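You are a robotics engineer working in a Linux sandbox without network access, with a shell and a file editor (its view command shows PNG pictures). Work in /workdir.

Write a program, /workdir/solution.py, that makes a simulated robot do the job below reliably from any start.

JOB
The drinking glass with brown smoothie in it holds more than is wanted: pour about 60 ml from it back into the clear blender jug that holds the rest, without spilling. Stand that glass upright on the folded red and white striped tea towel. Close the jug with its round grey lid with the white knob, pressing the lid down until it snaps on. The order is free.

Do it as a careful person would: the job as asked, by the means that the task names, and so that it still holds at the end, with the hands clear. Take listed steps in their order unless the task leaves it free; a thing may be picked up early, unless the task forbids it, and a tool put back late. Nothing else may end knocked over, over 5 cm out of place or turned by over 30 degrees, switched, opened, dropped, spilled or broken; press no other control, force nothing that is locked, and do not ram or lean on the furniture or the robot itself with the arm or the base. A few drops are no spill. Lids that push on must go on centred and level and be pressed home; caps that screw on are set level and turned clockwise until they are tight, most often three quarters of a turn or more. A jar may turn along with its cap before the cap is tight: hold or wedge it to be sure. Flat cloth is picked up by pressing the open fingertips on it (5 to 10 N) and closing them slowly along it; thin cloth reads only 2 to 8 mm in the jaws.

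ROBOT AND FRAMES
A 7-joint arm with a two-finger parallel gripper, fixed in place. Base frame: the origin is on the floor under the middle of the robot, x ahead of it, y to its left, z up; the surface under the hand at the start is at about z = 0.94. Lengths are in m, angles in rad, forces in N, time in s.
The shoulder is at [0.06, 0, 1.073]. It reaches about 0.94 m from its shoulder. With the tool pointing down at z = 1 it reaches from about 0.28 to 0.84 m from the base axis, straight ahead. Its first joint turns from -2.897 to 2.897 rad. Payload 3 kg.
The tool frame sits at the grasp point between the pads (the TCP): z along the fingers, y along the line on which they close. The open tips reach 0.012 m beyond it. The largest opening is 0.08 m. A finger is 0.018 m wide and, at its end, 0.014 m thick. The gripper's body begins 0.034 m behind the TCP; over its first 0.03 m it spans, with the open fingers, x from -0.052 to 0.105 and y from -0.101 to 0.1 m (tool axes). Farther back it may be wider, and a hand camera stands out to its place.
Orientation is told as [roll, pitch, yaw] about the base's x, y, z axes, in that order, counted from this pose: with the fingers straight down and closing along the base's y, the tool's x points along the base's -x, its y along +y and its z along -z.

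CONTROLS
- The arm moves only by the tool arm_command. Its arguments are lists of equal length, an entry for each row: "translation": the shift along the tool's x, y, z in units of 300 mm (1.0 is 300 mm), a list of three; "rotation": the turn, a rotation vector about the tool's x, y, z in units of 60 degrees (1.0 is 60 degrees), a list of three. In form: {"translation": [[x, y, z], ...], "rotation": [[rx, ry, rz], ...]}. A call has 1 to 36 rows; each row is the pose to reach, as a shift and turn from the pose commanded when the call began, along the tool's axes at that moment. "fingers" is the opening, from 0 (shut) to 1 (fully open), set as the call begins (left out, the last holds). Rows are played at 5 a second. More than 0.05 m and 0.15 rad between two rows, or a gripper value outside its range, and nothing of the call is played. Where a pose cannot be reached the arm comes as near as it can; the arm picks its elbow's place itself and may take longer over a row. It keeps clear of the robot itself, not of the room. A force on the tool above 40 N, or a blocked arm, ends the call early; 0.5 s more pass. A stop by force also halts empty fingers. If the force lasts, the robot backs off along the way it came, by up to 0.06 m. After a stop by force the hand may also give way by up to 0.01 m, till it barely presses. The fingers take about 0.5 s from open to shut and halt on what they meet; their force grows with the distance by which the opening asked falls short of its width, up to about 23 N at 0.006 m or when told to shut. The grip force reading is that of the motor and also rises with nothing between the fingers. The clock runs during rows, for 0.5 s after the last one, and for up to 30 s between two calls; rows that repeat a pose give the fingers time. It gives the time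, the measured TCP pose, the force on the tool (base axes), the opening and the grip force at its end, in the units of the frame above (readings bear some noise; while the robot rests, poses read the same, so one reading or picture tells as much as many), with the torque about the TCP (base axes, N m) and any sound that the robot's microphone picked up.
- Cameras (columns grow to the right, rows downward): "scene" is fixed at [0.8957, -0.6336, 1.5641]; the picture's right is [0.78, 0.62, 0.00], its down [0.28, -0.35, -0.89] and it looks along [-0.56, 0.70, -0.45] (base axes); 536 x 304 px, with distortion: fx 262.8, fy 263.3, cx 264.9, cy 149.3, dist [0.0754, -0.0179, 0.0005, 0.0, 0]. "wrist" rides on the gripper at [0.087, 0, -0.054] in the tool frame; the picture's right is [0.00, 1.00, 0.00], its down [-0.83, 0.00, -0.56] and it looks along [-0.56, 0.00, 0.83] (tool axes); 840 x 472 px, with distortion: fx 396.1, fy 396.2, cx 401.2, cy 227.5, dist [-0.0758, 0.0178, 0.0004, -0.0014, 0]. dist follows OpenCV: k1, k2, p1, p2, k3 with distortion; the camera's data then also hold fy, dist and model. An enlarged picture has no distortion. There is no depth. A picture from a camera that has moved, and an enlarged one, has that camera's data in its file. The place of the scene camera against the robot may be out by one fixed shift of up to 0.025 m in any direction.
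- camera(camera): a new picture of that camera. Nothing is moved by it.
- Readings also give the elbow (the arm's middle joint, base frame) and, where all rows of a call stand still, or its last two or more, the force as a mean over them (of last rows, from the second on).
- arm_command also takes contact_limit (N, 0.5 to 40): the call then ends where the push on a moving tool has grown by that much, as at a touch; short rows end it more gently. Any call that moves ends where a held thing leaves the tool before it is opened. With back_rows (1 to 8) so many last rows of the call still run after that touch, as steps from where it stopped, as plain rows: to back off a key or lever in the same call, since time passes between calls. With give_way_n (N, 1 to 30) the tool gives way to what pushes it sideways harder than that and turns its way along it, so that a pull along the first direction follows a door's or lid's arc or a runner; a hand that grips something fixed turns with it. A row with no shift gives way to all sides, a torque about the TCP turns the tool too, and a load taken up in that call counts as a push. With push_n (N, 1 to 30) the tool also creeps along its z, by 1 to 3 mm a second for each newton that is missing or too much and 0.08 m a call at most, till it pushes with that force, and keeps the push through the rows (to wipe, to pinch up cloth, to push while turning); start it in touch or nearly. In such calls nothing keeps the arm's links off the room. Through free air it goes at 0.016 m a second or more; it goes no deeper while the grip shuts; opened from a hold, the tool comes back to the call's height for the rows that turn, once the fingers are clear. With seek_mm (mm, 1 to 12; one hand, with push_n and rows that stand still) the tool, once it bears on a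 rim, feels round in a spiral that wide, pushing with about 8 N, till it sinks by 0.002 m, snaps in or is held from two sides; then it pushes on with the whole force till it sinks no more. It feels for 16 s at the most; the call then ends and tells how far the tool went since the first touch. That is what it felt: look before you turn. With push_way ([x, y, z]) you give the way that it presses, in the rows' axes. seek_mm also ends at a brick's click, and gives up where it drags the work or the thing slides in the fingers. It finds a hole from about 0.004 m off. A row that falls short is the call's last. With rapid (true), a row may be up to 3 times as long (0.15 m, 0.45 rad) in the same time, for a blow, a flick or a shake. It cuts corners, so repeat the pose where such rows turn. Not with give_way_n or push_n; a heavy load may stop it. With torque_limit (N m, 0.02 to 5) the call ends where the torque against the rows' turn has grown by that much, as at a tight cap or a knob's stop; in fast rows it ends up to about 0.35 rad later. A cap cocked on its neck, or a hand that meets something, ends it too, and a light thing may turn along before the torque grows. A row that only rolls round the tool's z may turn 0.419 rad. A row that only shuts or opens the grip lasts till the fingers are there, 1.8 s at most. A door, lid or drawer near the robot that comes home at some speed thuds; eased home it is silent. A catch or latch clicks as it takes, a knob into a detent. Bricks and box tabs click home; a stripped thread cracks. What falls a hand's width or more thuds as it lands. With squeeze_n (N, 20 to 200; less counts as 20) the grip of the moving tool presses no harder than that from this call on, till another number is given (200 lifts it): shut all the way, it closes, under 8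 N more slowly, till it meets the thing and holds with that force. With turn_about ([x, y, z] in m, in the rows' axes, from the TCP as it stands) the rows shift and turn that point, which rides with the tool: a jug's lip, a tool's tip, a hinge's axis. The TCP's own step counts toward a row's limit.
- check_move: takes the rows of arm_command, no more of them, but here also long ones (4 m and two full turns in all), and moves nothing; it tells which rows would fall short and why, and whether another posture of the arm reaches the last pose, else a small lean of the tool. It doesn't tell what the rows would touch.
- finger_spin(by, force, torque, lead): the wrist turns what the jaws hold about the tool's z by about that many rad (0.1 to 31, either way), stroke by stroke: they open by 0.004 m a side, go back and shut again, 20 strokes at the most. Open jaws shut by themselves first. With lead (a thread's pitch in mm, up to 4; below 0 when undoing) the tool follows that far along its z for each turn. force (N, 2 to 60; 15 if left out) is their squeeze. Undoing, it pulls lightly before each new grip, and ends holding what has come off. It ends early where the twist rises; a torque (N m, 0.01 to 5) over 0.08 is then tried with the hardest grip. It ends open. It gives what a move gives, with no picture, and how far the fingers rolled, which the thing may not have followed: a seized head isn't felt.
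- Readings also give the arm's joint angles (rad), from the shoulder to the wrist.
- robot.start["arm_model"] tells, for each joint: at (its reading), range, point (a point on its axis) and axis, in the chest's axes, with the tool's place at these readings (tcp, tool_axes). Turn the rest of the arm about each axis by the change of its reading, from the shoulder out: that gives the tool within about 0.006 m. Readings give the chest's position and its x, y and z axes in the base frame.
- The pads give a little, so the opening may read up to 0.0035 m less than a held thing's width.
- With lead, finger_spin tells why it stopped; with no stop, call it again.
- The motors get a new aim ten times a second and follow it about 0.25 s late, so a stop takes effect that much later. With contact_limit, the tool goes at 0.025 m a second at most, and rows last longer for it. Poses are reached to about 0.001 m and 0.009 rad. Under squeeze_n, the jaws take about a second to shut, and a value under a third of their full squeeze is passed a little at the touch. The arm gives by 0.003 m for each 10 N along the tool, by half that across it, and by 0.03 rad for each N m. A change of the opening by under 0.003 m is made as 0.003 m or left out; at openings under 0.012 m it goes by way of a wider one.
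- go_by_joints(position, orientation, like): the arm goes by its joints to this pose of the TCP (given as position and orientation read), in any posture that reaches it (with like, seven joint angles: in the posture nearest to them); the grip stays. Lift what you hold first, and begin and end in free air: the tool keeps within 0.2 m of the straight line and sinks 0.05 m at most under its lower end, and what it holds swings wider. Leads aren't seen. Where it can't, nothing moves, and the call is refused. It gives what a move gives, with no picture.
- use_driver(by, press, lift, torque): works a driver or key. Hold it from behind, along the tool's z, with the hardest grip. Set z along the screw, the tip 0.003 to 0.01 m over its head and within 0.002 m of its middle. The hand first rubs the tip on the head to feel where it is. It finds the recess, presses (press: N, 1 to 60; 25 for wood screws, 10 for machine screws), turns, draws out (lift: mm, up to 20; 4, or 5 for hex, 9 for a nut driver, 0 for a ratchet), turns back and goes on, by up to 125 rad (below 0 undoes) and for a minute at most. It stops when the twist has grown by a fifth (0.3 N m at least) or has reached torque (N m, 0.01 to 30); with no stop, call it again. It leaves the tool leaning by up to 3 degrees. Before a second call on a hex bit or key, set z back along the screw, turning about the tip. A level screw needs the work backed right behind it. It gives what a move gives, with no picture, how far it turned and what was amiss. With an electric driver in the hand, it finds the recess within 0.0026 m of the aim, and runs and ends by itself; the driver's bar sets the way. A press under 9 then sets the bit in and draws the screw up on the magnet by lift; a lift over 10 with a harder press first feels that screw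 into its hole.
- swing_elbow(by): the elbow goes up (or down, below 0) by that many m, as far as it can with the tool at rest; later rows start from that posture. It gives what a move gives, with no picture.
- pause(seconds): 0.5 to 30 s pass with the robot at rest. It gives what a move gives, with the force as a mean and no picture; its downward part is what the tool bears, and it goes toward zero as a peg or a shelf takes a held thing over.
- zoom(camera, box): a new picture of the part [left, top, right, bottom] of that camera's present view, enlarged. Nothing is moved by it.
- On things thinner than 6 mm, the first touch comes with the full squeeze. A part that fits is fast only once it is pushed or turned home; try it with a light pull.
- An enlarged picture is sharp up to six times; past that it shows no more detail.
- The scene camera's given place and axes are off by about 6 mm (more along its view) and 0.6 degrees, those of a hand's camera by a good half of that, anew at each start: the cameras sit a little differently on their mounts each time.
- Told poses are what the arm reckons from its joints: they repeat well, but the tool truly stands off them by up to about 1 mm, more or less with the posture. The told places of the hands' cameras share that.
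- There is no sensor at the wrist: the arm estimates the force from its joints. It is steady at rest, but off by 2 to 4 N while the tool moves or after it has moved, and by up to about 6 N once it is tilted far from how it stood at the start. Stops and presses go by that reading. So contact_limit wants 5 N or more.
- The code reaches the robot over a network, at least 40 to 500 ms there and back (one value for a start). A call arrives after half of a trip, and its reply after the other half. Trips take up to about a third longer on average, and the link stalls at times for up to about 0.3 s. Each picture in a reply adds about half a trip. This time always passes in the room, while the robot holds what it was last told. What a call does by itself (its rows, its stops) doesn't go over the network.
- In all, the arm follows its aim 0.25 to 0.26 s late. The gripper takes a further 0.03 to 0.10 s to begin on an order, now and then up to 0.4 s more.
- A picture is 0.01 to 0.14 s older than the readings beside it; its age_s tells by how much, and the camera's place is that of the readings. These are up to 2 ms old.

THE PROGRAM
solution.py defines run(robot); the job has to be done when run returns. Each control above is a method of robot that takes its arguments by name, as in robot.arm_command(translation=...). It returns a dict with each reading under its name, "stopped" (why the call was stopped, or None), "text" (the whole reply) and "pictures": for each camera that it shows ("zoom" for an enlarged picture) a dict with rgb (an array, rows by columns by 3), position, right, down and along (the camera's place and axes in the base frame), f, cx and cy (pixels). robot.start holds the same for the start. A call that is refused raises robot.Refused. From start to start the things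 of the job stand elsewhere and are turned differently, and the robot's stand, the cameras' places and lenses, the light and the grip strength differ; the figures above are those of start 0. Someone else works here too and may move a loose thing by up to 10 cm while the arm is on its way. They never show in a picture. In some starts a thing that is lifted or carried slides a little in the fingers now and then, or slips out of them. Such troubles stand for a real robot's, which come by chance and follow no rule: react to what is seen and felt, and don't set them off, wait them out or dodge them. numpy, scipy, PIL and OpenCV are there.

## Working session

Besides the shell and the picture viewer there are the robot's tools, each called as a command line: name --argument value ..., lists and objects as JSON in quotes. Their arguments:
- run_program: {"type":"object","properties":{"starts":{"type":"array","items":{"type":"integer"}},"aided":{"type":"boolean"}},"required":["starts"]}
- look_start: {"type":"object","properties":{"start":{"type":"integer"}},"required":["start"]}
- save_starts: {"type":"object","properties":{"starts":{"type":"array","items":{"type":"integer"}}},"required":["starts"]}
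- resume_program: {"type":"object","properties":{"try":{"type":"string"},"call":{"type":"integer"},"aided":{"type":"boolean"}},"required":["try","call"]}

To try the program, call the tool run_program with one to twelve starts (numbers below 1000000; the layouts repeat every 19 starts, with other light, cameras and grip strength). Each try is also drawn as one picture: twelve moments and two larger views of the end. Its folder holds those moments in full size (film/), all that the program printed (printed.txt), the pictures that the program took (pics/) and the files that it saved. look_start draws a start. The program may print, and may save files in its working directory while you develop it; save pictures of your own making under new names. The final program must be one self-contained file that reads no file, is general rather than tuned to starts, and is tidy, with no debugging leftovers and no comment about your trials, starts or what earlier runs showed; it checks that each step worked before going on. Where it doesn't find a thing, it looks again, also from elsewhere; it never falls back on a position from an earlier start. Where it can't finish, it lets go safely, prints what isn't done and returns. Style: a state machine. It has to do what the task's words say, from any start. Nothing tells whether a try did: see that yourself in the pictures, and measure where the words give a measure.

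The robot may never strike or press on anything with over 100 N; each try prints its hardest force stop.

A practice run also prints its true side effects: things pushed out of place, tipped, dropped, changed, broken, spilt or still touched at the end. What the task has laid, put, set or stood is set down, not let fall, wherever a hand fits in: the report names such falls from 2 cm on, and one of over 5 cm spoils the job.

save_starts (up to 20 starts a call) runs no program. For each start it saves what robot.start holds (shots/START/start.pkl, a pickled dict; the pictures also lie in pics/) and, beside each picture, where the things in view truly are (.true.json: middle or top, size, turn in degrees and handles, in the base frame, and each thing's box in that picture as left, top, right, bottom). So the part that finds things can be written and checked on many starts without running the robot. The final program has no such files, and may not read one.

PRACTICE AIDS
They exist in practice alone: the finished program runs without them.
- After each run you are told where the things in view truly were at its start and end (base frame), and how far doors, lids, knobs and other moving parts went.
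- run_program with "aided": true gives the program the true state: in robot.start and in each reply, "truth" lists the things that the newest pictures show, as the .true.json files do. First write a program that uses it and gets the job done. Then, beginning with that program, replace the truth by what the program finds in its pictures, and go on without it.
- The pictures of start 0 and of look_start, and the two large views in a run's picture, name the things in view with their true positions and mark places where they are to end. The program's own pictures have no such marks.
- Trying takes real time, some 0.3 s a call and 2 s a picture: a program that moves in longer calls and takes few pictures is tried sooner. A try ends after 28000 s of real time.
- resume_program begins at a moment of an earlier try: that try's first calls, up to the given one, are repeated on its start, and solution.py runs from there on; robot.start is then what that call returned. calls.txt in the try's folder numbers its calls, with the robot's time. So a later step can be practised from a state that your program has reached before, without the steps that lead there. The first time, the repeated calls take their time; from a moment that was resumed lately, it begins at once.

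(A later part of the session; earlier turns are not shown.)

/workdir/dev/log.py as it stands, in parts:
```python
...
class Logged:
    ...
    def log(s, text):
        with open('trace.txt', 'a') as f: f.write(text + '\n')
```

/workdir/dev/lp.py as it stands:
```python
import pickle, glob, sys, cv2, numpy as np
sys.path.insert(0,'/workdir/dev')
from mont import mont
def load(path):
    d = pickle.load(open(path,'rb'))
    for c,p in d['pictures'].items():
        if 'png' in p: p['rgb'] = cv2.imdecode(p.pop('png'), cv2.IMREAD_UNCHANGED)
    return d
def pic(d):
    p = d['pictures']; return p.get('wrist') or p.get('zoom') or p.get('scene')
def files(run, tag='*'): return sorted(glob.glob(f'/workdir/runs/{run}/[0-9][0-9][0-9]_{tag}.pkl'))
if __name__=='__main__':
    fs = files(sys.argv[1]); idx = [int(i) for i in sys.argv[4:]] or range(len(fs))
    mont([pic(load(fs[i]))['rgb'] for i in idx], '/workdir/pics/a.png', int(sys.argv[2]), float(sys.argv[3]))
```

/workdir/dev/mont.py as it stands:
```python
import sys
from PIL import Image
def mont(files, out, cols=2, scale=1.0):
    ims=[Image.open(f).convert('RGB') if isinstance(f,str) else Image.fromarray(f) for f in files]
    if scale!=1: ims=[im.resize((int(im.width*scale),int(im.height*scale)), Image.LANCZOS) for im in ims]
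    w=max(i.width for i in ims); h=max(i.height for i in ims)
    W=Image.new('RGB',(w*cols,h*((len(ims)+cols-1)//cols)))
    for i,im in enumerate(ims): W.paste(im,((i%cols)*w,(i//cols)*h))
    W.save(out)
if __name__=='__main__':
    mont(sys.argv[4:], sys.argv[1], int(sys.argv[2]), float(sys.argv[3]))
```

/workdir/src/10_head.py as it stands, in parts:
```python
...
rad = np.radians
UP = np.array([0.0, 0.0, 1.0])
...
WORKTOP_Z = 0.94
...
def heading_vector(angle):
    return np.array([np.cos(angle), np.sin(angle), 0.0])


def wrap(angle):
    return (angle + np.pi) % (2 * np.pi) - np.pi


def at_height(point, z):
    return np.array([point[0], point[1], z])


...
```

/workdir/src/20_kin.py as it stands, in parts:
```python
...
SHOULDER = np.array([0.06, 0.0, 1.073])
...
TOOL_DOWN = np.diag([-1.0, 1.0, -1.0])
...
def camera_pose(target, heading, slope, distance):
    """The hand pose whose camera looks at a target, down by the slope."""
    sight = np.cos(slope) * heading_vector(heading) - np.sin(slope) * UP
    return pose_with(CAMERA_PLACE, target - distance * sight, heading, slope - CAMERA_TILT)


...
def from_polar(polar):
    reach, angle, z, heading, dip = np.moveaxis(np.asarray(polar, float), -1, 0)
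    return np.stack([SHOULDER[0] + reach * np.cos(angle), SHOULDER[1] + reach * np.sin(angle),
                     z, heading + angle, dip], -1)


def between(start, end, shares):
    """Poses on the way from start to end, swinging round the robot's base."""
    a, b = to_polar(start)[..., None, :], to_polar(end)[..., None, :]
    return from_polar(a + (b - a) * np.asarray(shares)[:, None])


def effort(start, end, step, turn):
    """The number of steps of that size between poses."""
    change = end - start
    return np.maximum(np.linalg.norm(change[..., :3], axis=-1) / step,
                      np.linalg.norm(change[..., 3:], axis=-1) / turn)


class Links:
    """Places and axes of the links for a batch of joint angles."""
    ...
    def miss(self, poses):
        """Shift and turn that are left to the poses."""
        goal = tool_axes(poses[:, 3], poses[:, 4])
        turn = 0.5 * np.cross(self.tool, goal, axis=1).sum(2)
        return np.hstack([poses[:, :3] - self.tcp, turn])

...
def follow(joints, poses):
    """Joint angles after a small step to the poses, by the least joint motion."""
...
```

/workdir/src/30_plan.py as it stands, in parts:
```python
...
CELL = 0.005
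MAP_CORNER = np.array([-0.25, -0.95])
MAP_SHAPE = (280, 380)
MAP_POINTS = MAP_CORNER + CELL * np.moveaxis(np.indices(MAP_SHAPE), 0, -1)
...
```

```bash
cd /workdir && cat > src/50_view.py <<'EOF'
# ---------------------------------------------------------------- pictures

class Mount:
    """How the hand's camera truly sits: shift and turn in its own axes."""

    def __init__(self):
        self.error = np.zeros(6)

    def place(self, told_position, told_axes, error=None):
        error = self.error if error is None else error
        return told_position + told_axes @ error[:3], told_axes @ Rotation.from_rotvec(error[3:]).as_matrix()


class View:
    """A picture of the hand's camera, and where its pixels lie in the room."""

    def __init__(self, picture, mount, tcp, tool, gap):
        self.rgb = np.asarray(picture["rgb"], np.float32)
        self.told = (np.array(picture["position"], float),
                     np.column_stack([picture[name] for name in ("right", "down", "along")]))
        self.focal = np.array([picture["f"], picture.get("fy", picture["f"])])
        self.middle = np.array([picture["cx"], picture["cy"]])
        self.dist = np.array(picture.get("dist", np.zeros(5)), float)
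        self.mount, self.tcp, self.tool = mount, tcp, tool
        self.clear = np.ones(self.rgb.shape[:2], np.float32)
        for side in (-1, 1):
            corners = [[x, side * (gap / 2 + y), z] for x in (-0.012, 0.013)
                       for y, z in ((-0.002, 0.013), (0.017, 0.013), (-0.002, -0.034), (0.045, -0.034))]
            self.hide(tcp + np.array(corners) @ tool.T)

    @property
    def position(self):
        return self.mount.place(*self.told)[0]

    def pixels(self, points):
        position, axes = self.mount.place(*self.told)
        local = (points - position) @ axes
        x, y = np.moveaxis(np.clip(local[..., :2] / np.maximum(local[..., 2:], 1e-3), -1.6, 1.6), -1, 0)
        k1, k2, p1, p2, k3 = self.dist
        r2 = x * x + y * y
        gain = 1 + r2 * (k1 + r2 * (k2 + r2 * k3))
        bent = np.stack([x * gain + 2 * p1 * x * y + p2 * (r2 + 2 * x * x),
                         y * gain + p1 * (r2 + 2 * y * y) + 2 * p2 * x * y], -1)
        return np.where(local[..., 2:] > 0.01, bent * self.focal + self.middle, -1000.0)

    def hide(self, points, rim=6):
        """Marks the outline of these points as covered."""
        outline = cv2.convexHull(np.rint(self.pixels(points)).astype(np.int32))
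        cv2.fillConvexPoly(self.clear, outline, 0.0)
        cv2.polylines(self.clear, [outline], True, 0.0, 2 * rim)

    def sample(self, points, image=None):
        """The image at a two-dimensional array of points, and which of them are in sight."""
        at = self.pixels(points).astype(np.float32)
        values = cv2.remap(self.rgb if image is None else image, at, None, cv2.INTER_LINEAR,
                           borderMode=cv2.BORDER_REPLICATE)
        return values, cv2.remap(self.clear, at, None, cv2.INTER_LINEAR) > 0.99


def plane(corner, shape, cell, height):
    """A level grid of points at a height over the worktop."""
    points = np.full((*shape, 3), WORKTOP_Z + height)
    points[..., :2] = corner + cell * np.moveaxis(np.indices(shape), 0, -1)
    return points


def blur(image, sigma):
    return cv2.GaussianBlur(np.asarray(image, np.float32), (0, 0), sigma)


def peak_offset(before, at, after):
    """Where a parabola through three neighbours peaks, from the middle one."""
    bend = before - 2 * at + after
    return np.where(bend < 0, 0.5 * (before - after) / np.minimum(bend, -1e-9), 0.0)


# ---------------------------------------------------------------- the worktop

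GRAIN_CELL = CELL / 3
GRAIN_POINTS = plane(MAP_CORNER - GRAIN_CELL, 3 * np.array(MAP_SHAPE), GRAIN_CELL, 0.0)
CLUTTER_HEIGHTS = (0.03, 0.06, 0.09, 0.13, 0.18)


def grain(view):
    """The speckle of the worktop as seen from above, and where it is in sight."""
    grey, seen = view.sample(GRAIN_POINTS, np.log(view.rgb.mean(2) + 12))
    steep = np.linalg.norm(GRAIN_POINTS - view.position, axis=-1) < 2.3 * (view.position[2] - WORKTOP_Z)
    return (blur(grey, 1.1) - blur(grey, 3.5)) * (seen & steep), seen & steep


def matched_spots(first, second, half=14, search=9):
    """Pairs of places at which two views put the same bit of speckle."""
    reach = half + search
    whole = cv2.erode((first[1] & second[1]).astype(np.uint8), np.ones((2 * reach + 1,) * 2), borderValue=0)
    pairs = []
    for i, j in 2 * half * np.argwhere(whole[::2 * half, ::2 * half]):
        score = cv2.matchTemplate(second[0][i - reach:i + reach + 1, j - reach:j + reach + 1],
                                  first[0][i - half:i + half + 1, j - half:j + half + 1], cv2.TM_CCOEFF_NORMED)
        a, b = np.unravel_index(score.argmax(), score.shape)
        if score[a, b] > 0.75 and 0 < a < 2 * search and 0 < b < 2 * search:
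            shift = [a - search + peak_offset(*score[a - 1:a + 2, b]), b - search + peak_offset(*score[a, b - 1:b + 2]), 0]
            pairs.append([GRAIN_POINTS[i, j], GRAIN_POINTS[i, j] + GRAIN_CELL * np.array(shift)])
    return np.array(pairs).reshape(-1, 2, 3)


def calibrate(views, mount):
    """Sets the mount so that all views agree on the worktop."""
    grains = [grain(view) for view in views]
    sights = []
    for a, b in itertools.combinations(range(len(views)), 2):
        spots = matched_spots(grains[a], grains[b])
        for side, index in enumerate((a, b)):
            position, axes = mount.place(*views[index].told)
            sights.append((views[index].told, (spots[:, side] - position) @ axes))

    def misses(values):
        hits = []
        for told, rays in sights:
            position, axes = mount.place(*told, values[:6])
            ways = rays @ axes.T
            hits.append(position[:2] + ways[:, :2] * (WORKTOP_Z + values[6] - position[2]) / ways[:, 2:])
        gaps = np.vstack(hits[0::2]) - np.vstack(hits[1::2])
        return np.r_[gaps.ravel() / 0.001, values / ([0.003] * 3 + [0.005] * 3 + [0.0002])]

    if sum(len(rays) for _, rays in sights) >= 100:
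        fit = least_squares(misses, np.r_[mount.error, 0.0], loss="soft_l1", x_scale=0.001)
        mount.error = fit.x[:6]
        return fit
EOF
cat > dev/vis.py <<'EOF'
import sys, glob, time
sys.path.insert(0,'/workdir/dev')
from lp import *
for _f in sorted(glob.glob('/workdir/src/[1-5]*.py')): exec(compile(open(_f).read(), _f, 'exec'))
RUNS = sorted([r.split('/')[-1] for r in glob.glob('/workdir/runs/00[89]_*')], key=lambda r:int(r.split('start')[1]))
def view_of(d, mount):
    r = d['reading']
    tool = Rotation.from_euler('xyz', r['orientation']).as_matrix() @ TOOL_DOWN
    v = View(pic(d), mount, np.array(r['position'], float), tool, r['finger_gap']); v.truth = {t['name']: t for t in d.get('truth', [])}
    return v
def views_of(run, mount=None, tag='*'):
    mount = mount or Mount(); vs = []
    for f in files(run, tag):
        v = view_of(load(f), mount); v.tag = f.split('/')[-1][4:-4]; v.file = f; vs.append(v)
    return vs, mount
def truths(vs):
    T = {}
    for v in vs: T.update(v.truth)
    out = {}
    t = T['blender jug']; out['jug'] = at_height(t['centre'], 0.94) + 0.023*heading_vector(rad(t['yaw'])); out['handle'] = wrap(rad(t['yaw'])+np.pi)
    for k, n in (('glass','patterned glass'),('lid','blender lid'),('towel','folded tea towel')):
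        if n in T: out[k] = at_height(T[n]['centre'], 0.94)
    return out
def u8(a): return np.clip(a,0,255).astype(np.uint8)
EOF
cat > dev/t3.py <<'EOF'
from vis import *
M={}
for run in RUNS:
    vs, m = views_of(run); t=time.time()
    out=[]
    for n in (4,6,6):
        f = calibrate(vs[:n], m); out.append(m.error.copy())
    r = f.fun[:-7]
    print(run, len(r)//2, 'med %.2f'%np.median(np.abs(r)), (out[0]*1000).round(1), (out[2]*1000).round(1), 'dz %.2f'%(f.x[6]*1000), '%.1fs'%(time.time()-t))
    M[run]=m.error
pickle.dump(M, open('/workdir/dev/mounts.pkl','wb'))
EOF
cd dev && python3 t3.py
```

```text
008_start19 1201 med 0.29 [-2.3 -2.4  3.7  0.7  1.8 -1.2] [-1.8  0.1  2.1  0.7  2.6 -2.9] dz -0.07 3.1s
008_start20 1145 med 0.40 [ 2.9 -3.6  6.4 -7.3 -2.6 -6.8] [ 2.1 -1.1  4.4 -7.1 -2.8 -5.3] dz -0.05 2.9s
008_start21 1113 med 0.32 [ 2.1 -2.  -0.1 -0.4  1.3  3.8] [ 1.8 -0.7 -0.8  0.2  0.9  4.8] dz 0.10 3.0s
008_start22 1054 med 0.25 [-1.6 -4.7  3.4  2.9 -1.2 -5. ] [-1.8 -4.4  2.6  3.1 -1.8 -4. ] dz 1.19 3.1s
008_start23 972 med 0.21 [-0.1 -1.8 -1.9 -7.6  7.9 -1.5] [-0.2 -2.  -1.3 -7.9  7.9 -1.1] dz -0.72 3.1s
008_start24 1105 med 0.30 [-1.2 -3.5  3.4  1.   1.8  2.9] [-1.2 -4.1  4.3  0.7  1.7  2.8] dz -1.63 3.2s
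008_start25 1129 med 0.25 [ 1.1  4.  -2.1  3.8 -1.4  0.9] [ 1.   3.1 -1.7  3.6 -1.9  1.7] dz 0.09 3.3s
008_start26 994 med 0.18 [ 2.5 -0.5  0.1 -1.1 -3.3 -1.1] [ 2.3 -1.5  0.8 -1.3 -3.3 -0.9] dz -0.24 3.3s
008_start27 1193 med 0.25 [ 2.4  2.2 -0.8 -2.1 -5.   6.1] [ 2.9  0.6  0.5 -1.8 -4.6  4.9] dz -0.01 3.4s
008_start28 875 med 0.39 [ 0.3  1.3  2.  -5.3 -3.9  5.8] [ 2.2  0.7  4.1 -5.5 -4.   3.3] dz -2.51 3.5s
009_start29 942 med 0.23 [-3.6  3.   2.3 -5.6  7.8 -0.7] [-3.5  2.2  2.9 -5.7  7.8 -1. ] dz -0.06 3.3s
009_start30 1237 med 0.23 [-1.5 -0.5 -1.2 -2.3  0.8  0.3] [-1.7 -2.4  0.2 -2.7  1.   0.5] dz -0.09 3.3s
009_start31 1016 med 0.20 [ 0.  -2.9 -1.5  2.   1.4 -1.4] [-0.2 -3.  -1.7  1.5  1.1 -0.7] dz -0.23 3.3s
009_start32 1284 med 0.25 [-0.6  4.   1.3  0.   1.1 -0.2] [-2.   3.3  1.   0.3 -0.5  3.7] dz 1.49 3.4s
009_start33 1094 med 0.40 [ 1.3  3.3  4.1 -4.8 -0.6 -6.9] [ 1.1  1.2  5.5 -5.6 -0.7 -6.5] dz -0.14 3.3s
009_start34 1377 med 0.19 [-0.2  2.1 -8.6  3.8 -1.5 11. ] [ 0.5  3.9 -9.9  3.4 -0.6  8.9] dz 2.41 3.1s
009_start35 1217 med 0.27 [ 2.8 -4.3  4.  -8.2 -1.9 -1.9] [ 2.7 -2.1  2.4 -7.6 -1.8 -1.6] dz 0.04 3.2s
009_start36 1056 med 0.30 [-0.7  3.1  3.9 -7.5  5.3  0.1] [-0.2  2.9  4.1 -7.2  6.2 -1.7] dz 0.30 3.0s
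009_start37 1049 med 0.27 [-0.5  2.6  2.7 -2.5 -7.9  3.4] [-0.7  2.1  2.7 -3.  -8.5  4.3] dz 0.03 3.1s
```

```bash
cd /workdir && python3 - <<'EOF'
import re
s=open('src/50_view.py').read()
a=s.index('    def misses(values):')
s=s[:a]+'''    def misses(error):
        hits = []
        for told, rays in sights:
            position, axes = mount.place(*told, error)
            ways = rays @ axes.T
            hits.append(position[:2] + ways[:, :2] * (WORKTOP_Z - position[2]) / ways[:, 2:])
        gaps = (np.vstack(hits[0::2]) - np.vstack(hits[1::2])).ravel() / 0.0007
        return np.r_[gaps / (1 + gaps ** 2) ** 0.25 * np.sqrt(60 / len(gaps)), error / ([0.003] * 3 + [0.005] * 3)]

    if sum(len(rays) for _, rays in sights) >= 100:
        mount.error = least_squares(misses, mount.error, x_scale=0.001).x
'''
open('src/50_view.py','w').write(s)
EOF
cat > dev/t3.py <<'EOF'
from vis import *
M={}
for run in RUNS:
    vs, m = views_of(run); t=time.time()
    out=[]
    for n in (4,6):
        f = calibrate(vs[:n], m); out.append(m.error.copy())
    M[run]=m.error
    T = truths(vs)
    def col(v, p, r):
        pts = plane(p[:2]-r, (11,11), r/5, p[2]-0.94); c, ok = v.sample(pts)
        return np.median(c[ok],0) if ok.sum()>30 else np.full(3,np.nan)
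    v0=[v for v in vs if v.tag=='survey'][1]
    W = np.median(blur(v0.rgb,3)[20:250,250:600].reshape(-1,3),0)
    def f(c): c=c/W; return '%.2f %.2f %.2f|'%(c.mean(), np.log(c[0]/c[1]), np.log(c[1]/c[2]))
    by={v.tag:v for v in vs}
    print(run[9:], W.round(), 'jug', f(col(by['jug'],T['jug']+.14*UP,.03)), 'gl', f(col(by['glass'],T['glass']+.042*UP,.015)), 'jugS', f(col(v0,T['jug']+.08*UP,.02)), 'glS', f(col(v0,T['glass']+.028*UP,.012)), *(['lid', f(col(v0,T['lid']+.023*UP+[-.045,0,0],.01)), 'knob', f(col(v0,T['lid']+.049*UP,.01))] if 'lid' in T else []))
pickle.dump(M, open('/workdir/dev/mounts.pkl','wb'))
EOF
cd dev && python3 t3.py
```

```text
19 [129. 117. 108.] jug 0.58 0.15 0.42| gl 0.46 0.20 0.48| jugS 0.75 0.05 0.13| glS 0.64 0.11 0.21| lid 0.42 -0.02 0.00| knob 1.35 -0.02 0.03|
20 [160. 150. 138.] jug 0.42 0.25 0.48| gl 0.40 0.26 0.49| jugS 0.84 0.04 0.08| glS nan nan nan| lid 0.36 0.03 0.02| knob 1.20 0.03 0.03|
21 [152. 141. 136.] jug 0.53 0.18 0.38| gl 0.42 0.24 0.48| jugS 0.75 0.05 0.09| glS 0.62 0.12 0.20| lid 0.38 0.01 -0.01| knob 1.22 0.01 0.02|
22 [138. 130. 120.] jug 0.55 0.18 0.38| gl 0.42 0.26 0.50| jugS 0.62 0.11 0.17| glS 0.99 0.10 0.10| lid 0.38 0.04 0.02| knob 1.23 0.04 0.04|
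23 [114. 109. 106.] jug 0.40 0.25 0.50| gl 0.51 0.23 0.47| jugS 0.68 0.05 0.03| glS 0.61 0.13 0.19| lid 0.36 0.02 -0.01| knob 1.24 0.03 0.03|
24 [132. 120. 109.] jug 0.38 0.25 0.50| gl 0.40 0.25 0.49| jugS 0.58 0.08 0.08| glS 0.56 0.11 0.16| lid 0.37 0.04 0.01| knob 1.25 0.03 0.03|
25 [126. 110.  95.] jug 0.67 0.10 0.31| gl 0.57 0.18 0.42| jugS 0.78 0.03 0.09| glS 0.62 0.13 0.19| lid 0.40 -0.00 0.02| knob 1.38 -0.00 0.03|
26 [159. 142. 132.] jug 0.69 0.13 0.32| gl 0.53 0.25 0.50| jugS 0.73 0.08 0.16| glS 0.68 0.19 0.29|
27 [142. 130. 119.] jug 0.82 0.15 0.35| gl 0.42 0.24 0.51| jugS 0.52 0.07 0.12| glS 0.55 0.14 0.23| lid 0.39 0.02 0.01| knob 1.24 0.01 0.03|
28 [132. 121. 108.] jug 0.85 0.13 0.31| gl 0.54 0.21 0.43| jugS 0.82 0.10 0.18| glS 0.66 0.15 0.25| lid nan nan nan| knob nan nan nan|
29 [146. 126. 109.] jug 0.49 0.16 0.37| gl 0.56 0.19 0.38| jugS 0.66 0.06 0.08| glS 0.74 0.12 0.17| lid 0.39 0.03 0.02| knob 1.30 0.02 0.03|
30 [134. 123. 110.] jug 0.40 0.23 0.48| gl 0.49 0.26 0.51| jugS 0.75 0.03 -0.01| glS 1.18 0.07 0.10| lid 0.35 0.03 0.01| knob 1.19 0.03 0.03|
31 [125. 112.  97.] jug 0.56 0.18 0.39| gl 0.51 0.25 0.51| jugS 0.68 0.09 0.13| glS 1.06 0.09 0.10| lid 0.37 0.04 0.02| knob 1.27 0.03 0.04|
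32 [151. 139. 127.] jug 0.36 0.26 0.49| gl 0.37 0.25 0.51| jugS 0.68 0.04 0.04| glS 0.59 0.15 0.24| lid 0.38 0.02 0.01| knob 1.22 0.02 0.04|
33 [148. 132. 117.] jug 0.35 0.27 0.53| gl 0.43 0.25 0.45| jugS 0.61 0.06 0.07| glS nan nan nan| lid 0.36 0.04 0.02| knob 1.16 0.03 0.03|
34 [139. 128. 117.] jug 0.62 0.14 0.35| gl 0.43 0.22 0.46| jugS 0.53 0.07 0.12| glS 0.68 0.13 0.19| lid 0.39 0.02 0.01| knob 1.23 0.02 0.04|
35 [145. 135. 125.] jug 0.41 0.23 0.48| gl 0.47 0.24 0.47| jugS 0.95 -0.06 -0.09| glS 0.55 0.13 0.17| lid 0.37 0.03 0.01| knob 1.17 0.04 0.03|
36 [157. 141. 130.] jug 0.40 0.23 0.50| gl 0.62 0.22 0.46| jugS 0.68 0.03 0.05| glS 0.63 0.17 0.30|
37 [126. 117. 106.] jug 0.62 0.11 0.25| gl 0.42 0.26 0.50| jugS 0.74 0.03 0.06| glS 0.76 0.13 0.13| lid 0.37 0.03 0.01| knob 1.23 0.03 0.04|
```

```bash
cd /workdir/dev && cat >> vis.py <<'EOF'
def calibrated(run, tag='*'):
    m = Mount(); m.error = pickle.load(open('/workdir/dev/mounts.pkl','rb')).get(run, np.zeros(6))
    return views_of(run, m, tag)[0]
def crop(v, p, half, size):
    u = v.pixels(np.array(p)); return u8(cv2.resize(cv2.getRectSubPix(v.rgb, (2*half,2*half), tuple(map(float,u))), (size,size), interpolation=cv2.INTER_CUBIC))
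EOF
cat > t4.py <<'EOF'
from vis import *
ims=[]
for run in RUNS:
    vs = calibrated(run); T=truths(vs)
    for v in vs[:4]: ims.append(crop(v, T['glass']+0.06*UP, 55, 165))
mont(ims,'/workdir/pics/a.png',12)
EOF
python3 t4.py
```

```text
(no output)
```

View /workdir/pics/a.png

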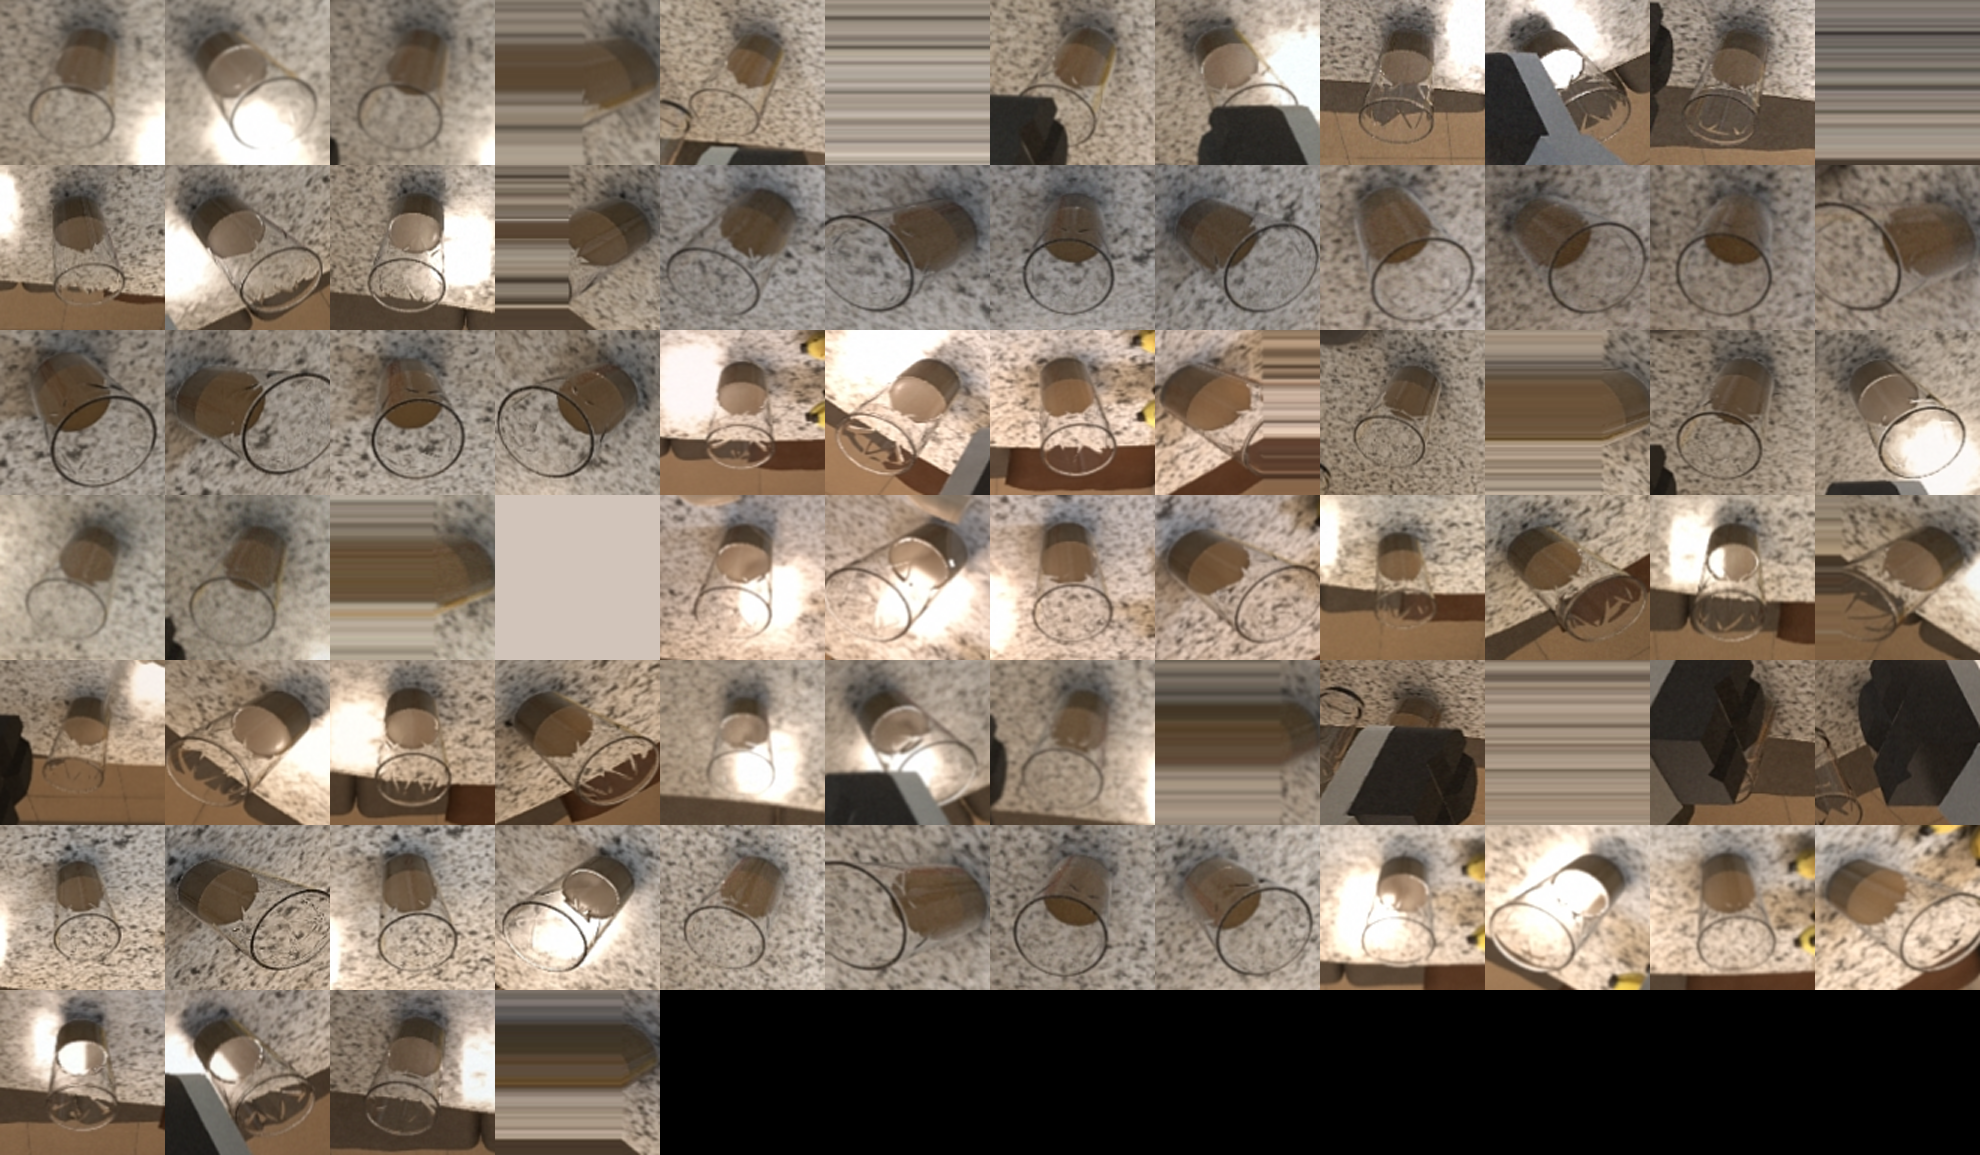

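```bash
cd /workdir/dev && cat > t5.py <<'EOF'
from vis import *
def roll(q, keys):
    q=q[None].copy(); out=[]
    for a,b in zip(keys,keys[1:]):
        n=int(np.ceil(effort(a,b,0.025,0.1)))+1
        for p in between(a,b,np.arange(1,n+1)/n): q=follow(q,p[None])
        m=Links(q).miss(b[None])[0]; out.append((q[0].round(2), np.abs(m).max().round(3)))
    return out
q0=np.array([0.262,-0.297,0.328,1.3,0.1,2.3,0.0]); 
d=load(files('008_start20')[1]); q0=np.array(d['reading']['joint angles'])
inner=[from_polar([0.34, rad(az), 1.44, np.pi, rad(80)]) for az in (42,0,-42)]
for r,z,h,s in [(0.68,1.38,70,88),(0.68,1.40,60,85),(0.66,1.42,60,85),(0.66,1.40,75,85),(0.64,1.42,75,85)]:
    outer=[]
    for az in (-56,-28,0,28):
        place=at_height(SHOULDER+r*heading_vector(rad(az)),z); outer.append(camera_pose(place, rad(az+h), rad(s), 0))
    print(r,z,h,s, outer[2].round(2))
    for o in roll(q0, inner+outer)[2:]: print('  ',*o)
EOF
python3 t5.py
```

```text
0.68 1.38 70 88 [ 0.73 -0.04  1.29  1.22  0.94]
   [-0.69  0.38 -0.72  1.2   0.88  1.65  1.59] 0.0
   [-0.33  0.35 -0.52  1.21  0.8   1.61  1.62] 0.0
   [ 0.01  0.32 -0.32  1.21  0.73  1.58  1.65] 0.0
   [ 0.33  0.31 -0.1   1.22  0.66  1.55  1.67] 0.0
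0.68 1.4 60 85 [ 0.72 -0.03  1.3   1.05  0.89]
   [-0.6   0.26 -0.73  1.35  0.85  1.47  1.74] 0.0
   [-0.28  0.23 -0.51  1.35  0.78  1.44  1.76] 0.0
   [ 0.02  0.21 -0.28  1.36  0.72  1.41  1.79] 0.0
   [ 0.32  0.2  -0.05  1.36  0.67  1.39  1.81] 0.0
0.66 1.42 60 85 [ 0.7  -0.03  1.32  1.05  0.89]
   [-0.58  0.19 -0.72  1.38  0.8   1.48  1.77] 0.0
   [-0.28  0.17 -0.5   1.38  0.74  1.45  1.79] 0.0
   [ 0.    0.15 -0.26  1.38  0.7   1.43  1.81] 0.0
   [ 0.28  0.15 -0.02  1.39  0.66  1.41  1.82] 0.0
0.66 1.4 75 85 [ 0.71 -0.03  1.3   1.31  0.89]
   [-0.72  0.37 -0.72  1.17  0.93  1.74  1.54] 0.0
   [-0.36  0.34 -0.53  1.18  0.86  1.7   1.56] 0.0
   [-0.02  0.32 -0.32  1.19  0.79  1.67  1.58] 0.0
   [ 0.31  0.3  -0.1   1.19  0.72  1.64  1.61] 0.0
0.64 1.42 75 85 [ 0.69 -0.03  1.32  1.31  0.89]
   [-0.69  0.31 -0.73  1.21  0.9   1.75  1.55] 0.0
   [-0.35  0.28 -0.53  1.21  0.83  1.72  1.58] 0.0
   [-0.02  0.26 -0.31  1.22  0.77  1.69  1.6 ] 0.0
   [ 0.29  0.25 -0.08  1.22  0.71  1.66  1.62] 0.0
```

```bash
cd /workdir && cat >> src/50_view.py <<'EOF'


def bare_cells(views):
    """For each view, the cells of the map in which it sees the same speckle as another view."""
    grains = [grain(view) for view in views]
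    powers = [blur(speckle ** 2, 4.5)[1::3, 1::3] for speckle, _ in grains]
    bare = np.zeros((len(views), *MAP_SHAPE), bool)
    for a, b in itertools.combinations(range(len(views)), 2):
        likeness = blur(grains[a][0] * grains[b][0], 4.5)[1::3, 1::3] / np.sqrt(powers[a] * powers[b] + 1e-9)
        same = (likeness > 0.72) & (grains[a][1] & grains[b][1])[1::3, 1::3]
        bare[[a, b]] |= ndimage.binary_opening(same, iterations=2)
    return bare


def taken_cells(views, bare, height):
    """The cells in which something may reach up to a height: no line of sight to bare worktop passes there."""
    free = bare.any(0)
    for view, cells in zip(views, bare):
        eye = view.position
        stretch = (eye[2] - WORKTOP_Z) / (eye[2] - WORKTOP_Z - height)
        foot = (eye[:2] + (MAP_POINTS - eye[:2]) * stretch - MAP_CORNER) / CELL
        free = free | ndimage.map_coordinates(cells, np.moveaxis(foot, -1, 0), order=0)
    return ndimage.binary_opening(~free, iterations=2)
EOF
cat > dev/t6.py <<'EOF'
from vis import *
ims=[]
for run in [RUNS[int(i)] for i in sys.argv[1:]]:
    vs = [v for v in calibrated(run) if v.tag!='lid']; t=time.time()
    bare = bare_cells(vs); H=np.zeros(MAP_SHAPE)
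    for h in CLUTTER_HEIGHTS: H[taken_cells(vs,bare,h)]=h
    print(time.time()-t)
    P=plane(MAP_CORNER,MAP_SHAPE,CELL,0); acc=0; w=0
    for v in vs:
        c,ok=v.sample(P); ww=ok*((v.position[2]-0.94)/np.linalg.norm(P-v.position,axis=-1))**8; acc=acc+c*ww[...,None]; w=w+ww
    o=u8(acc/(w[...,None]+1e-9)); col=cv2.applyColorMap(u8(H/0.18*255),cv2.COLORMAP_JET)[...,::-1].copy(); col[H==0]=o[H==0]; col[(H==0)&~bare.any(0)]=255
    ims+=[np.ascontiguousarray(o[::-1,::-1]),np.ascontiguousarray(col[::-1,::-1])]
mont(ims,'/workdir/pics/a.png',4,1.3)
EOF
cd dev && python3 t6.py 0 1 7 9 14 17
```

```text
1.1626348495483398
1.193098783493042
1.0357463359832764
1.084155797958374
1.0838658809661865
1.180173635482788
```

View /workdir/pics/a.png

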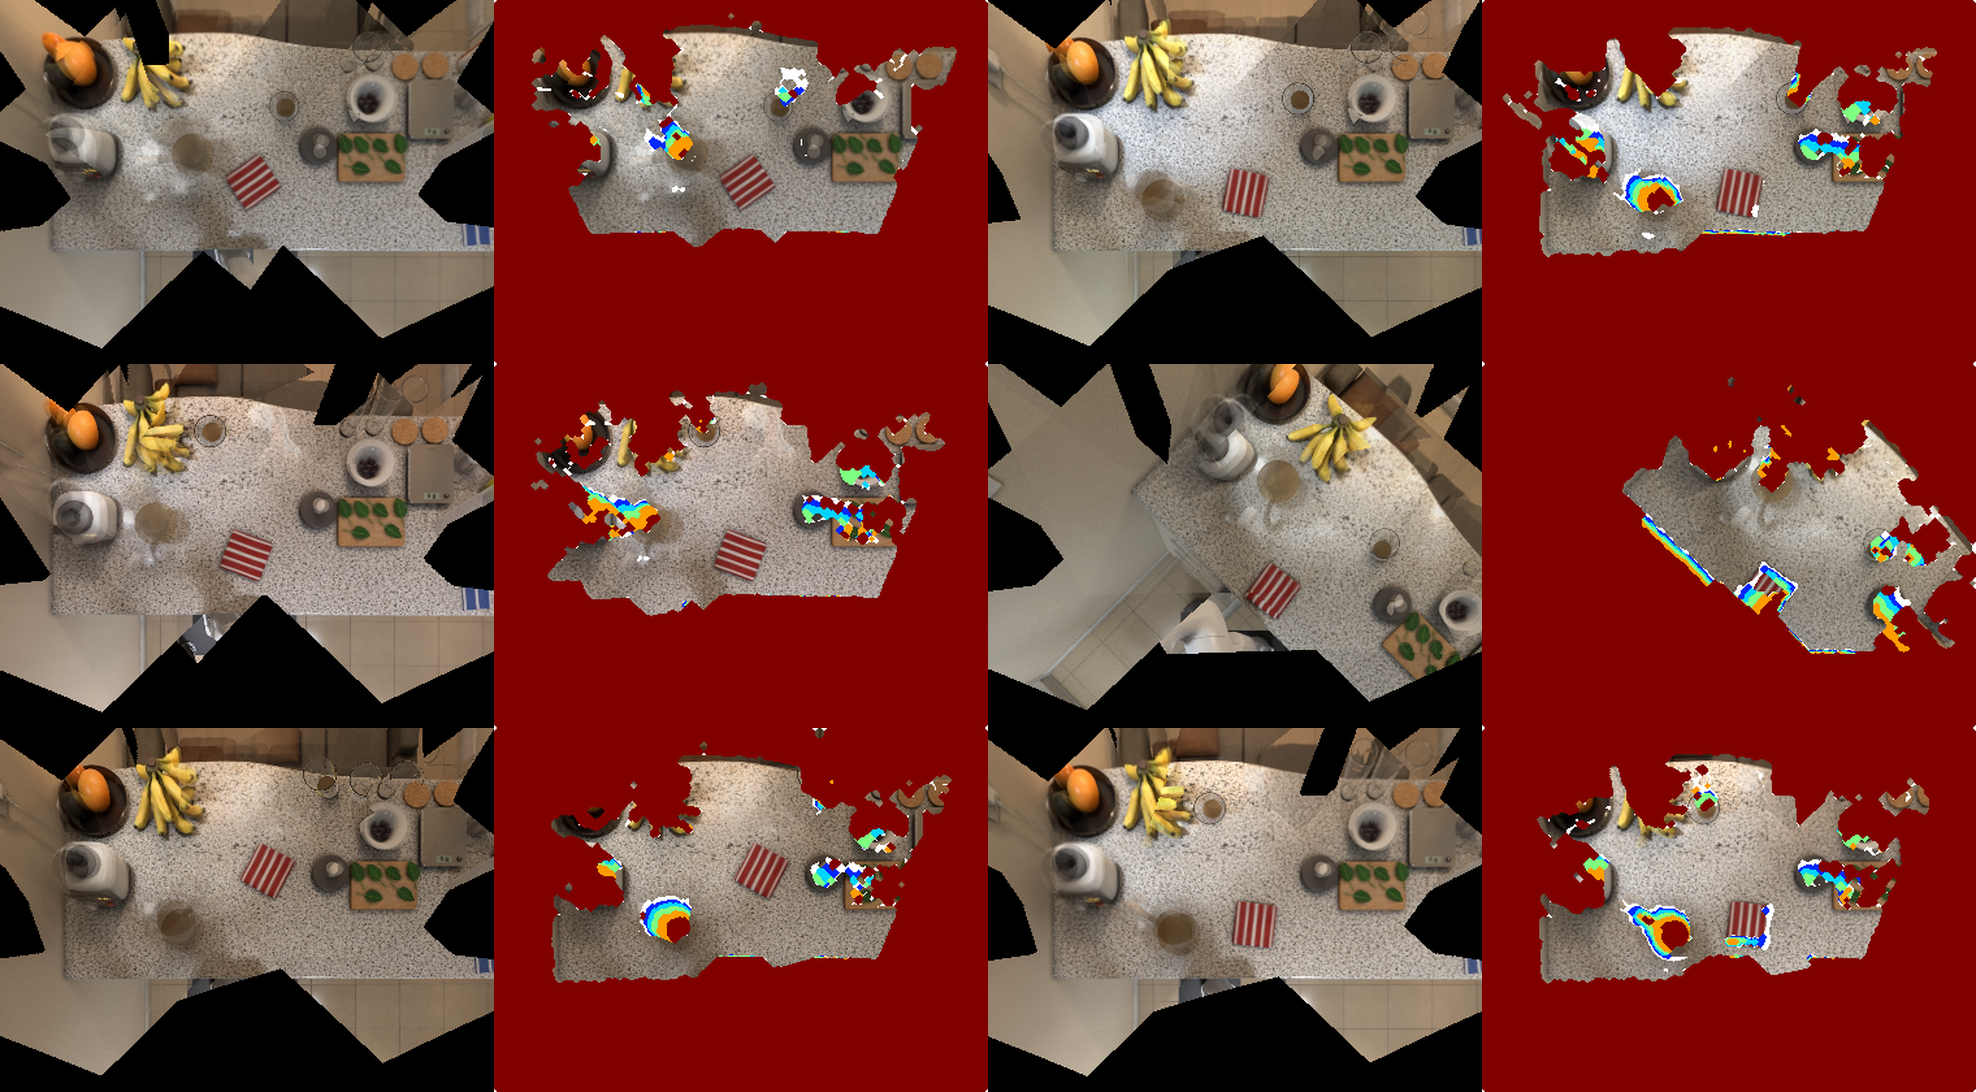

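```bash
cd /workdir && python3 - <<'EOF'
s=open('src/50_view.py').read()
a=s.index('def grain(view):'); b=s.index('def matched_spots')
s=s[:a]+'''def grain(view):
    """The speckle of the worktop as seen from above, and where it is in sight."""
    grey, seen = view.sample(GRAIN_POINTS, view.grey)
    seen &= np.linalg.norm(GRAIN_POINTS - view.position, axis=-1) < 2.3 * (view.position[2] - WORKTOP_Z)
    speckle = blur(grey, 1.0) - blur(grey, 3.0)
    return speckle / np.sqrt(blur(speckle ** 2, 3.0) + 1e-4) * seen, seen


'''+s[b:]
a=s.index('def bare_cells(views):'); b=s.index('def taken_cells')
s=s[:a]+'''def bare_cells(views):
    """For each view, the cells of the map in which it sees the same speckle as a view from elsewhere."""
    ground = plane(MAP_CORNER, MAP_SHAPE, CELL, 0.0)
    speckles, powers, plausible, leans = [], [], [], []
    for view in views:
        speckle, seen = grain(view)
        warmth = view.sample(ground, blur(view.warmth, 2.0))[0]
        speckles.append(speckle)
        powers.append(blur(speckle ** 2, 5.0)[1::3, 1::3])
        plausible.append(seen[1::3, 1::3] & (np.abs(warmth) < 0.3))
        leans.append((MAP_POINTS - view.position[:2]) / (view.position[2] - WORKTOP_Z))
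    bare = np.zeros((len(views), *MAP_SHAPE), bool)
    for a, b in itertools.combinations(range(len(views)), 2):
        likeness = blur(speckles[a] * speckles[b], 5.0)[1::3, 1::3] / np.sqrt(powers[a] * powers[b] + 1e-9)
        same = (likeness > 0.62) & plausible[a] & plausible[b] & (np.linalg.norm(leans[a] - leans[b], axis=-1) > 0.22)
        bare[[a, b]] |= ndimage.binary_opening(same, iterations=3)
    return bare


'''+s[b:]
s=s.replace('''class Mount:
    """How the hand's camera truly sits: shift and turn in its own axes."""

    def __init__(self):
        self.error = np.zeros(6)
''','''class Camera:
    """How the hand's camera truly sits (shift and turn in its own axes), and its colour of the worktop."""

    def __init__(self):
        self.error = np.zeros(6)
        self.white = np.full(3, 128.0)
''').replace('mount','camera')
s=s.replace('''    def pixels(self, points):''','''    @property
    def tones(self):
        """Logarithms of red, green and blue against the worktop's."""
        return np.log((self.rgb + 4) / (self.camera.white + 4)).astype(np.float32)

    @property
    def grey(self):
        return np.log((self.rgb.mean(2) + 12) / (self.camera.white.mean() + 12)).astype(np.float32)

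    @property
    def warmth(self):
        tones = self.tones
        return tones[..., 0] - tones[..., 2]

    def pixels(self, points):''')
s=s.replace('''    """Sets the camera so that all views agree on the worktop."""
    grains = [grain(view) for view in views]
    sights = []
''','''    """Sets the camera's mounting so that all views agree on the worktop, and takes the worktop's colour."""
    grains = [grain(view) for view in views]
    sights, colours = [], []
''').replace('''            sights.append((views[index].told, (spots[:, side] - position) @ axes))
''','''            sights.append((views[index].told, (spots[:, side] - position) @ axes))
            if len(spots):
                colours.append(views[index].sample(spots[None, :, side])[0][0])
''').replace('''x_scale=0.001).x
''','''x_scale=0.001).x
        camera.white = np.median(np.vstack(colours), 0)
''')
open('src/50_view.py','w').write(s)
EOF
sed -i 's/Mount()/Camera()/g; s/m.error = pickle.load(open(.\/workdir\/dev\/mounts.pkl.,.rb.)).get(run, np.zeros(6))/m.error, m.white = pickle.load(open("\/workdir\/dev\/mounts.pkl","rb"))[run]/' dev/vis.py
cat > dev/cal.py <<'EOF'
from vis import *
import os
M = pickle.load(open('/workdir/dev/mounts.pkl','rb')) if os.path.exists('/workdir/dev/mounts.pkl') else {}
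for run in (sys.argv[1:] or RUNS):
    vs, m = views_of(run); vs=[v for v in vs if v.tag in ('start','survey','jug','glass')][:8]
    for n in range(2): calibrate(vs, m)
    M[run]=(m.error, m.white)
pickle.dump(M, open('/workdir/dev/mounts.pkl','wb'))
EOF
cd dev; rm mounts.pkl; python3 cal.py; python3 t6.py 0 1 7 9 14 17
```

```text
1.188140630722046
1.2491648197174072
1.2226712703704834
1.3807971477508545
1.1993968486785889
1.2454652786254883
```

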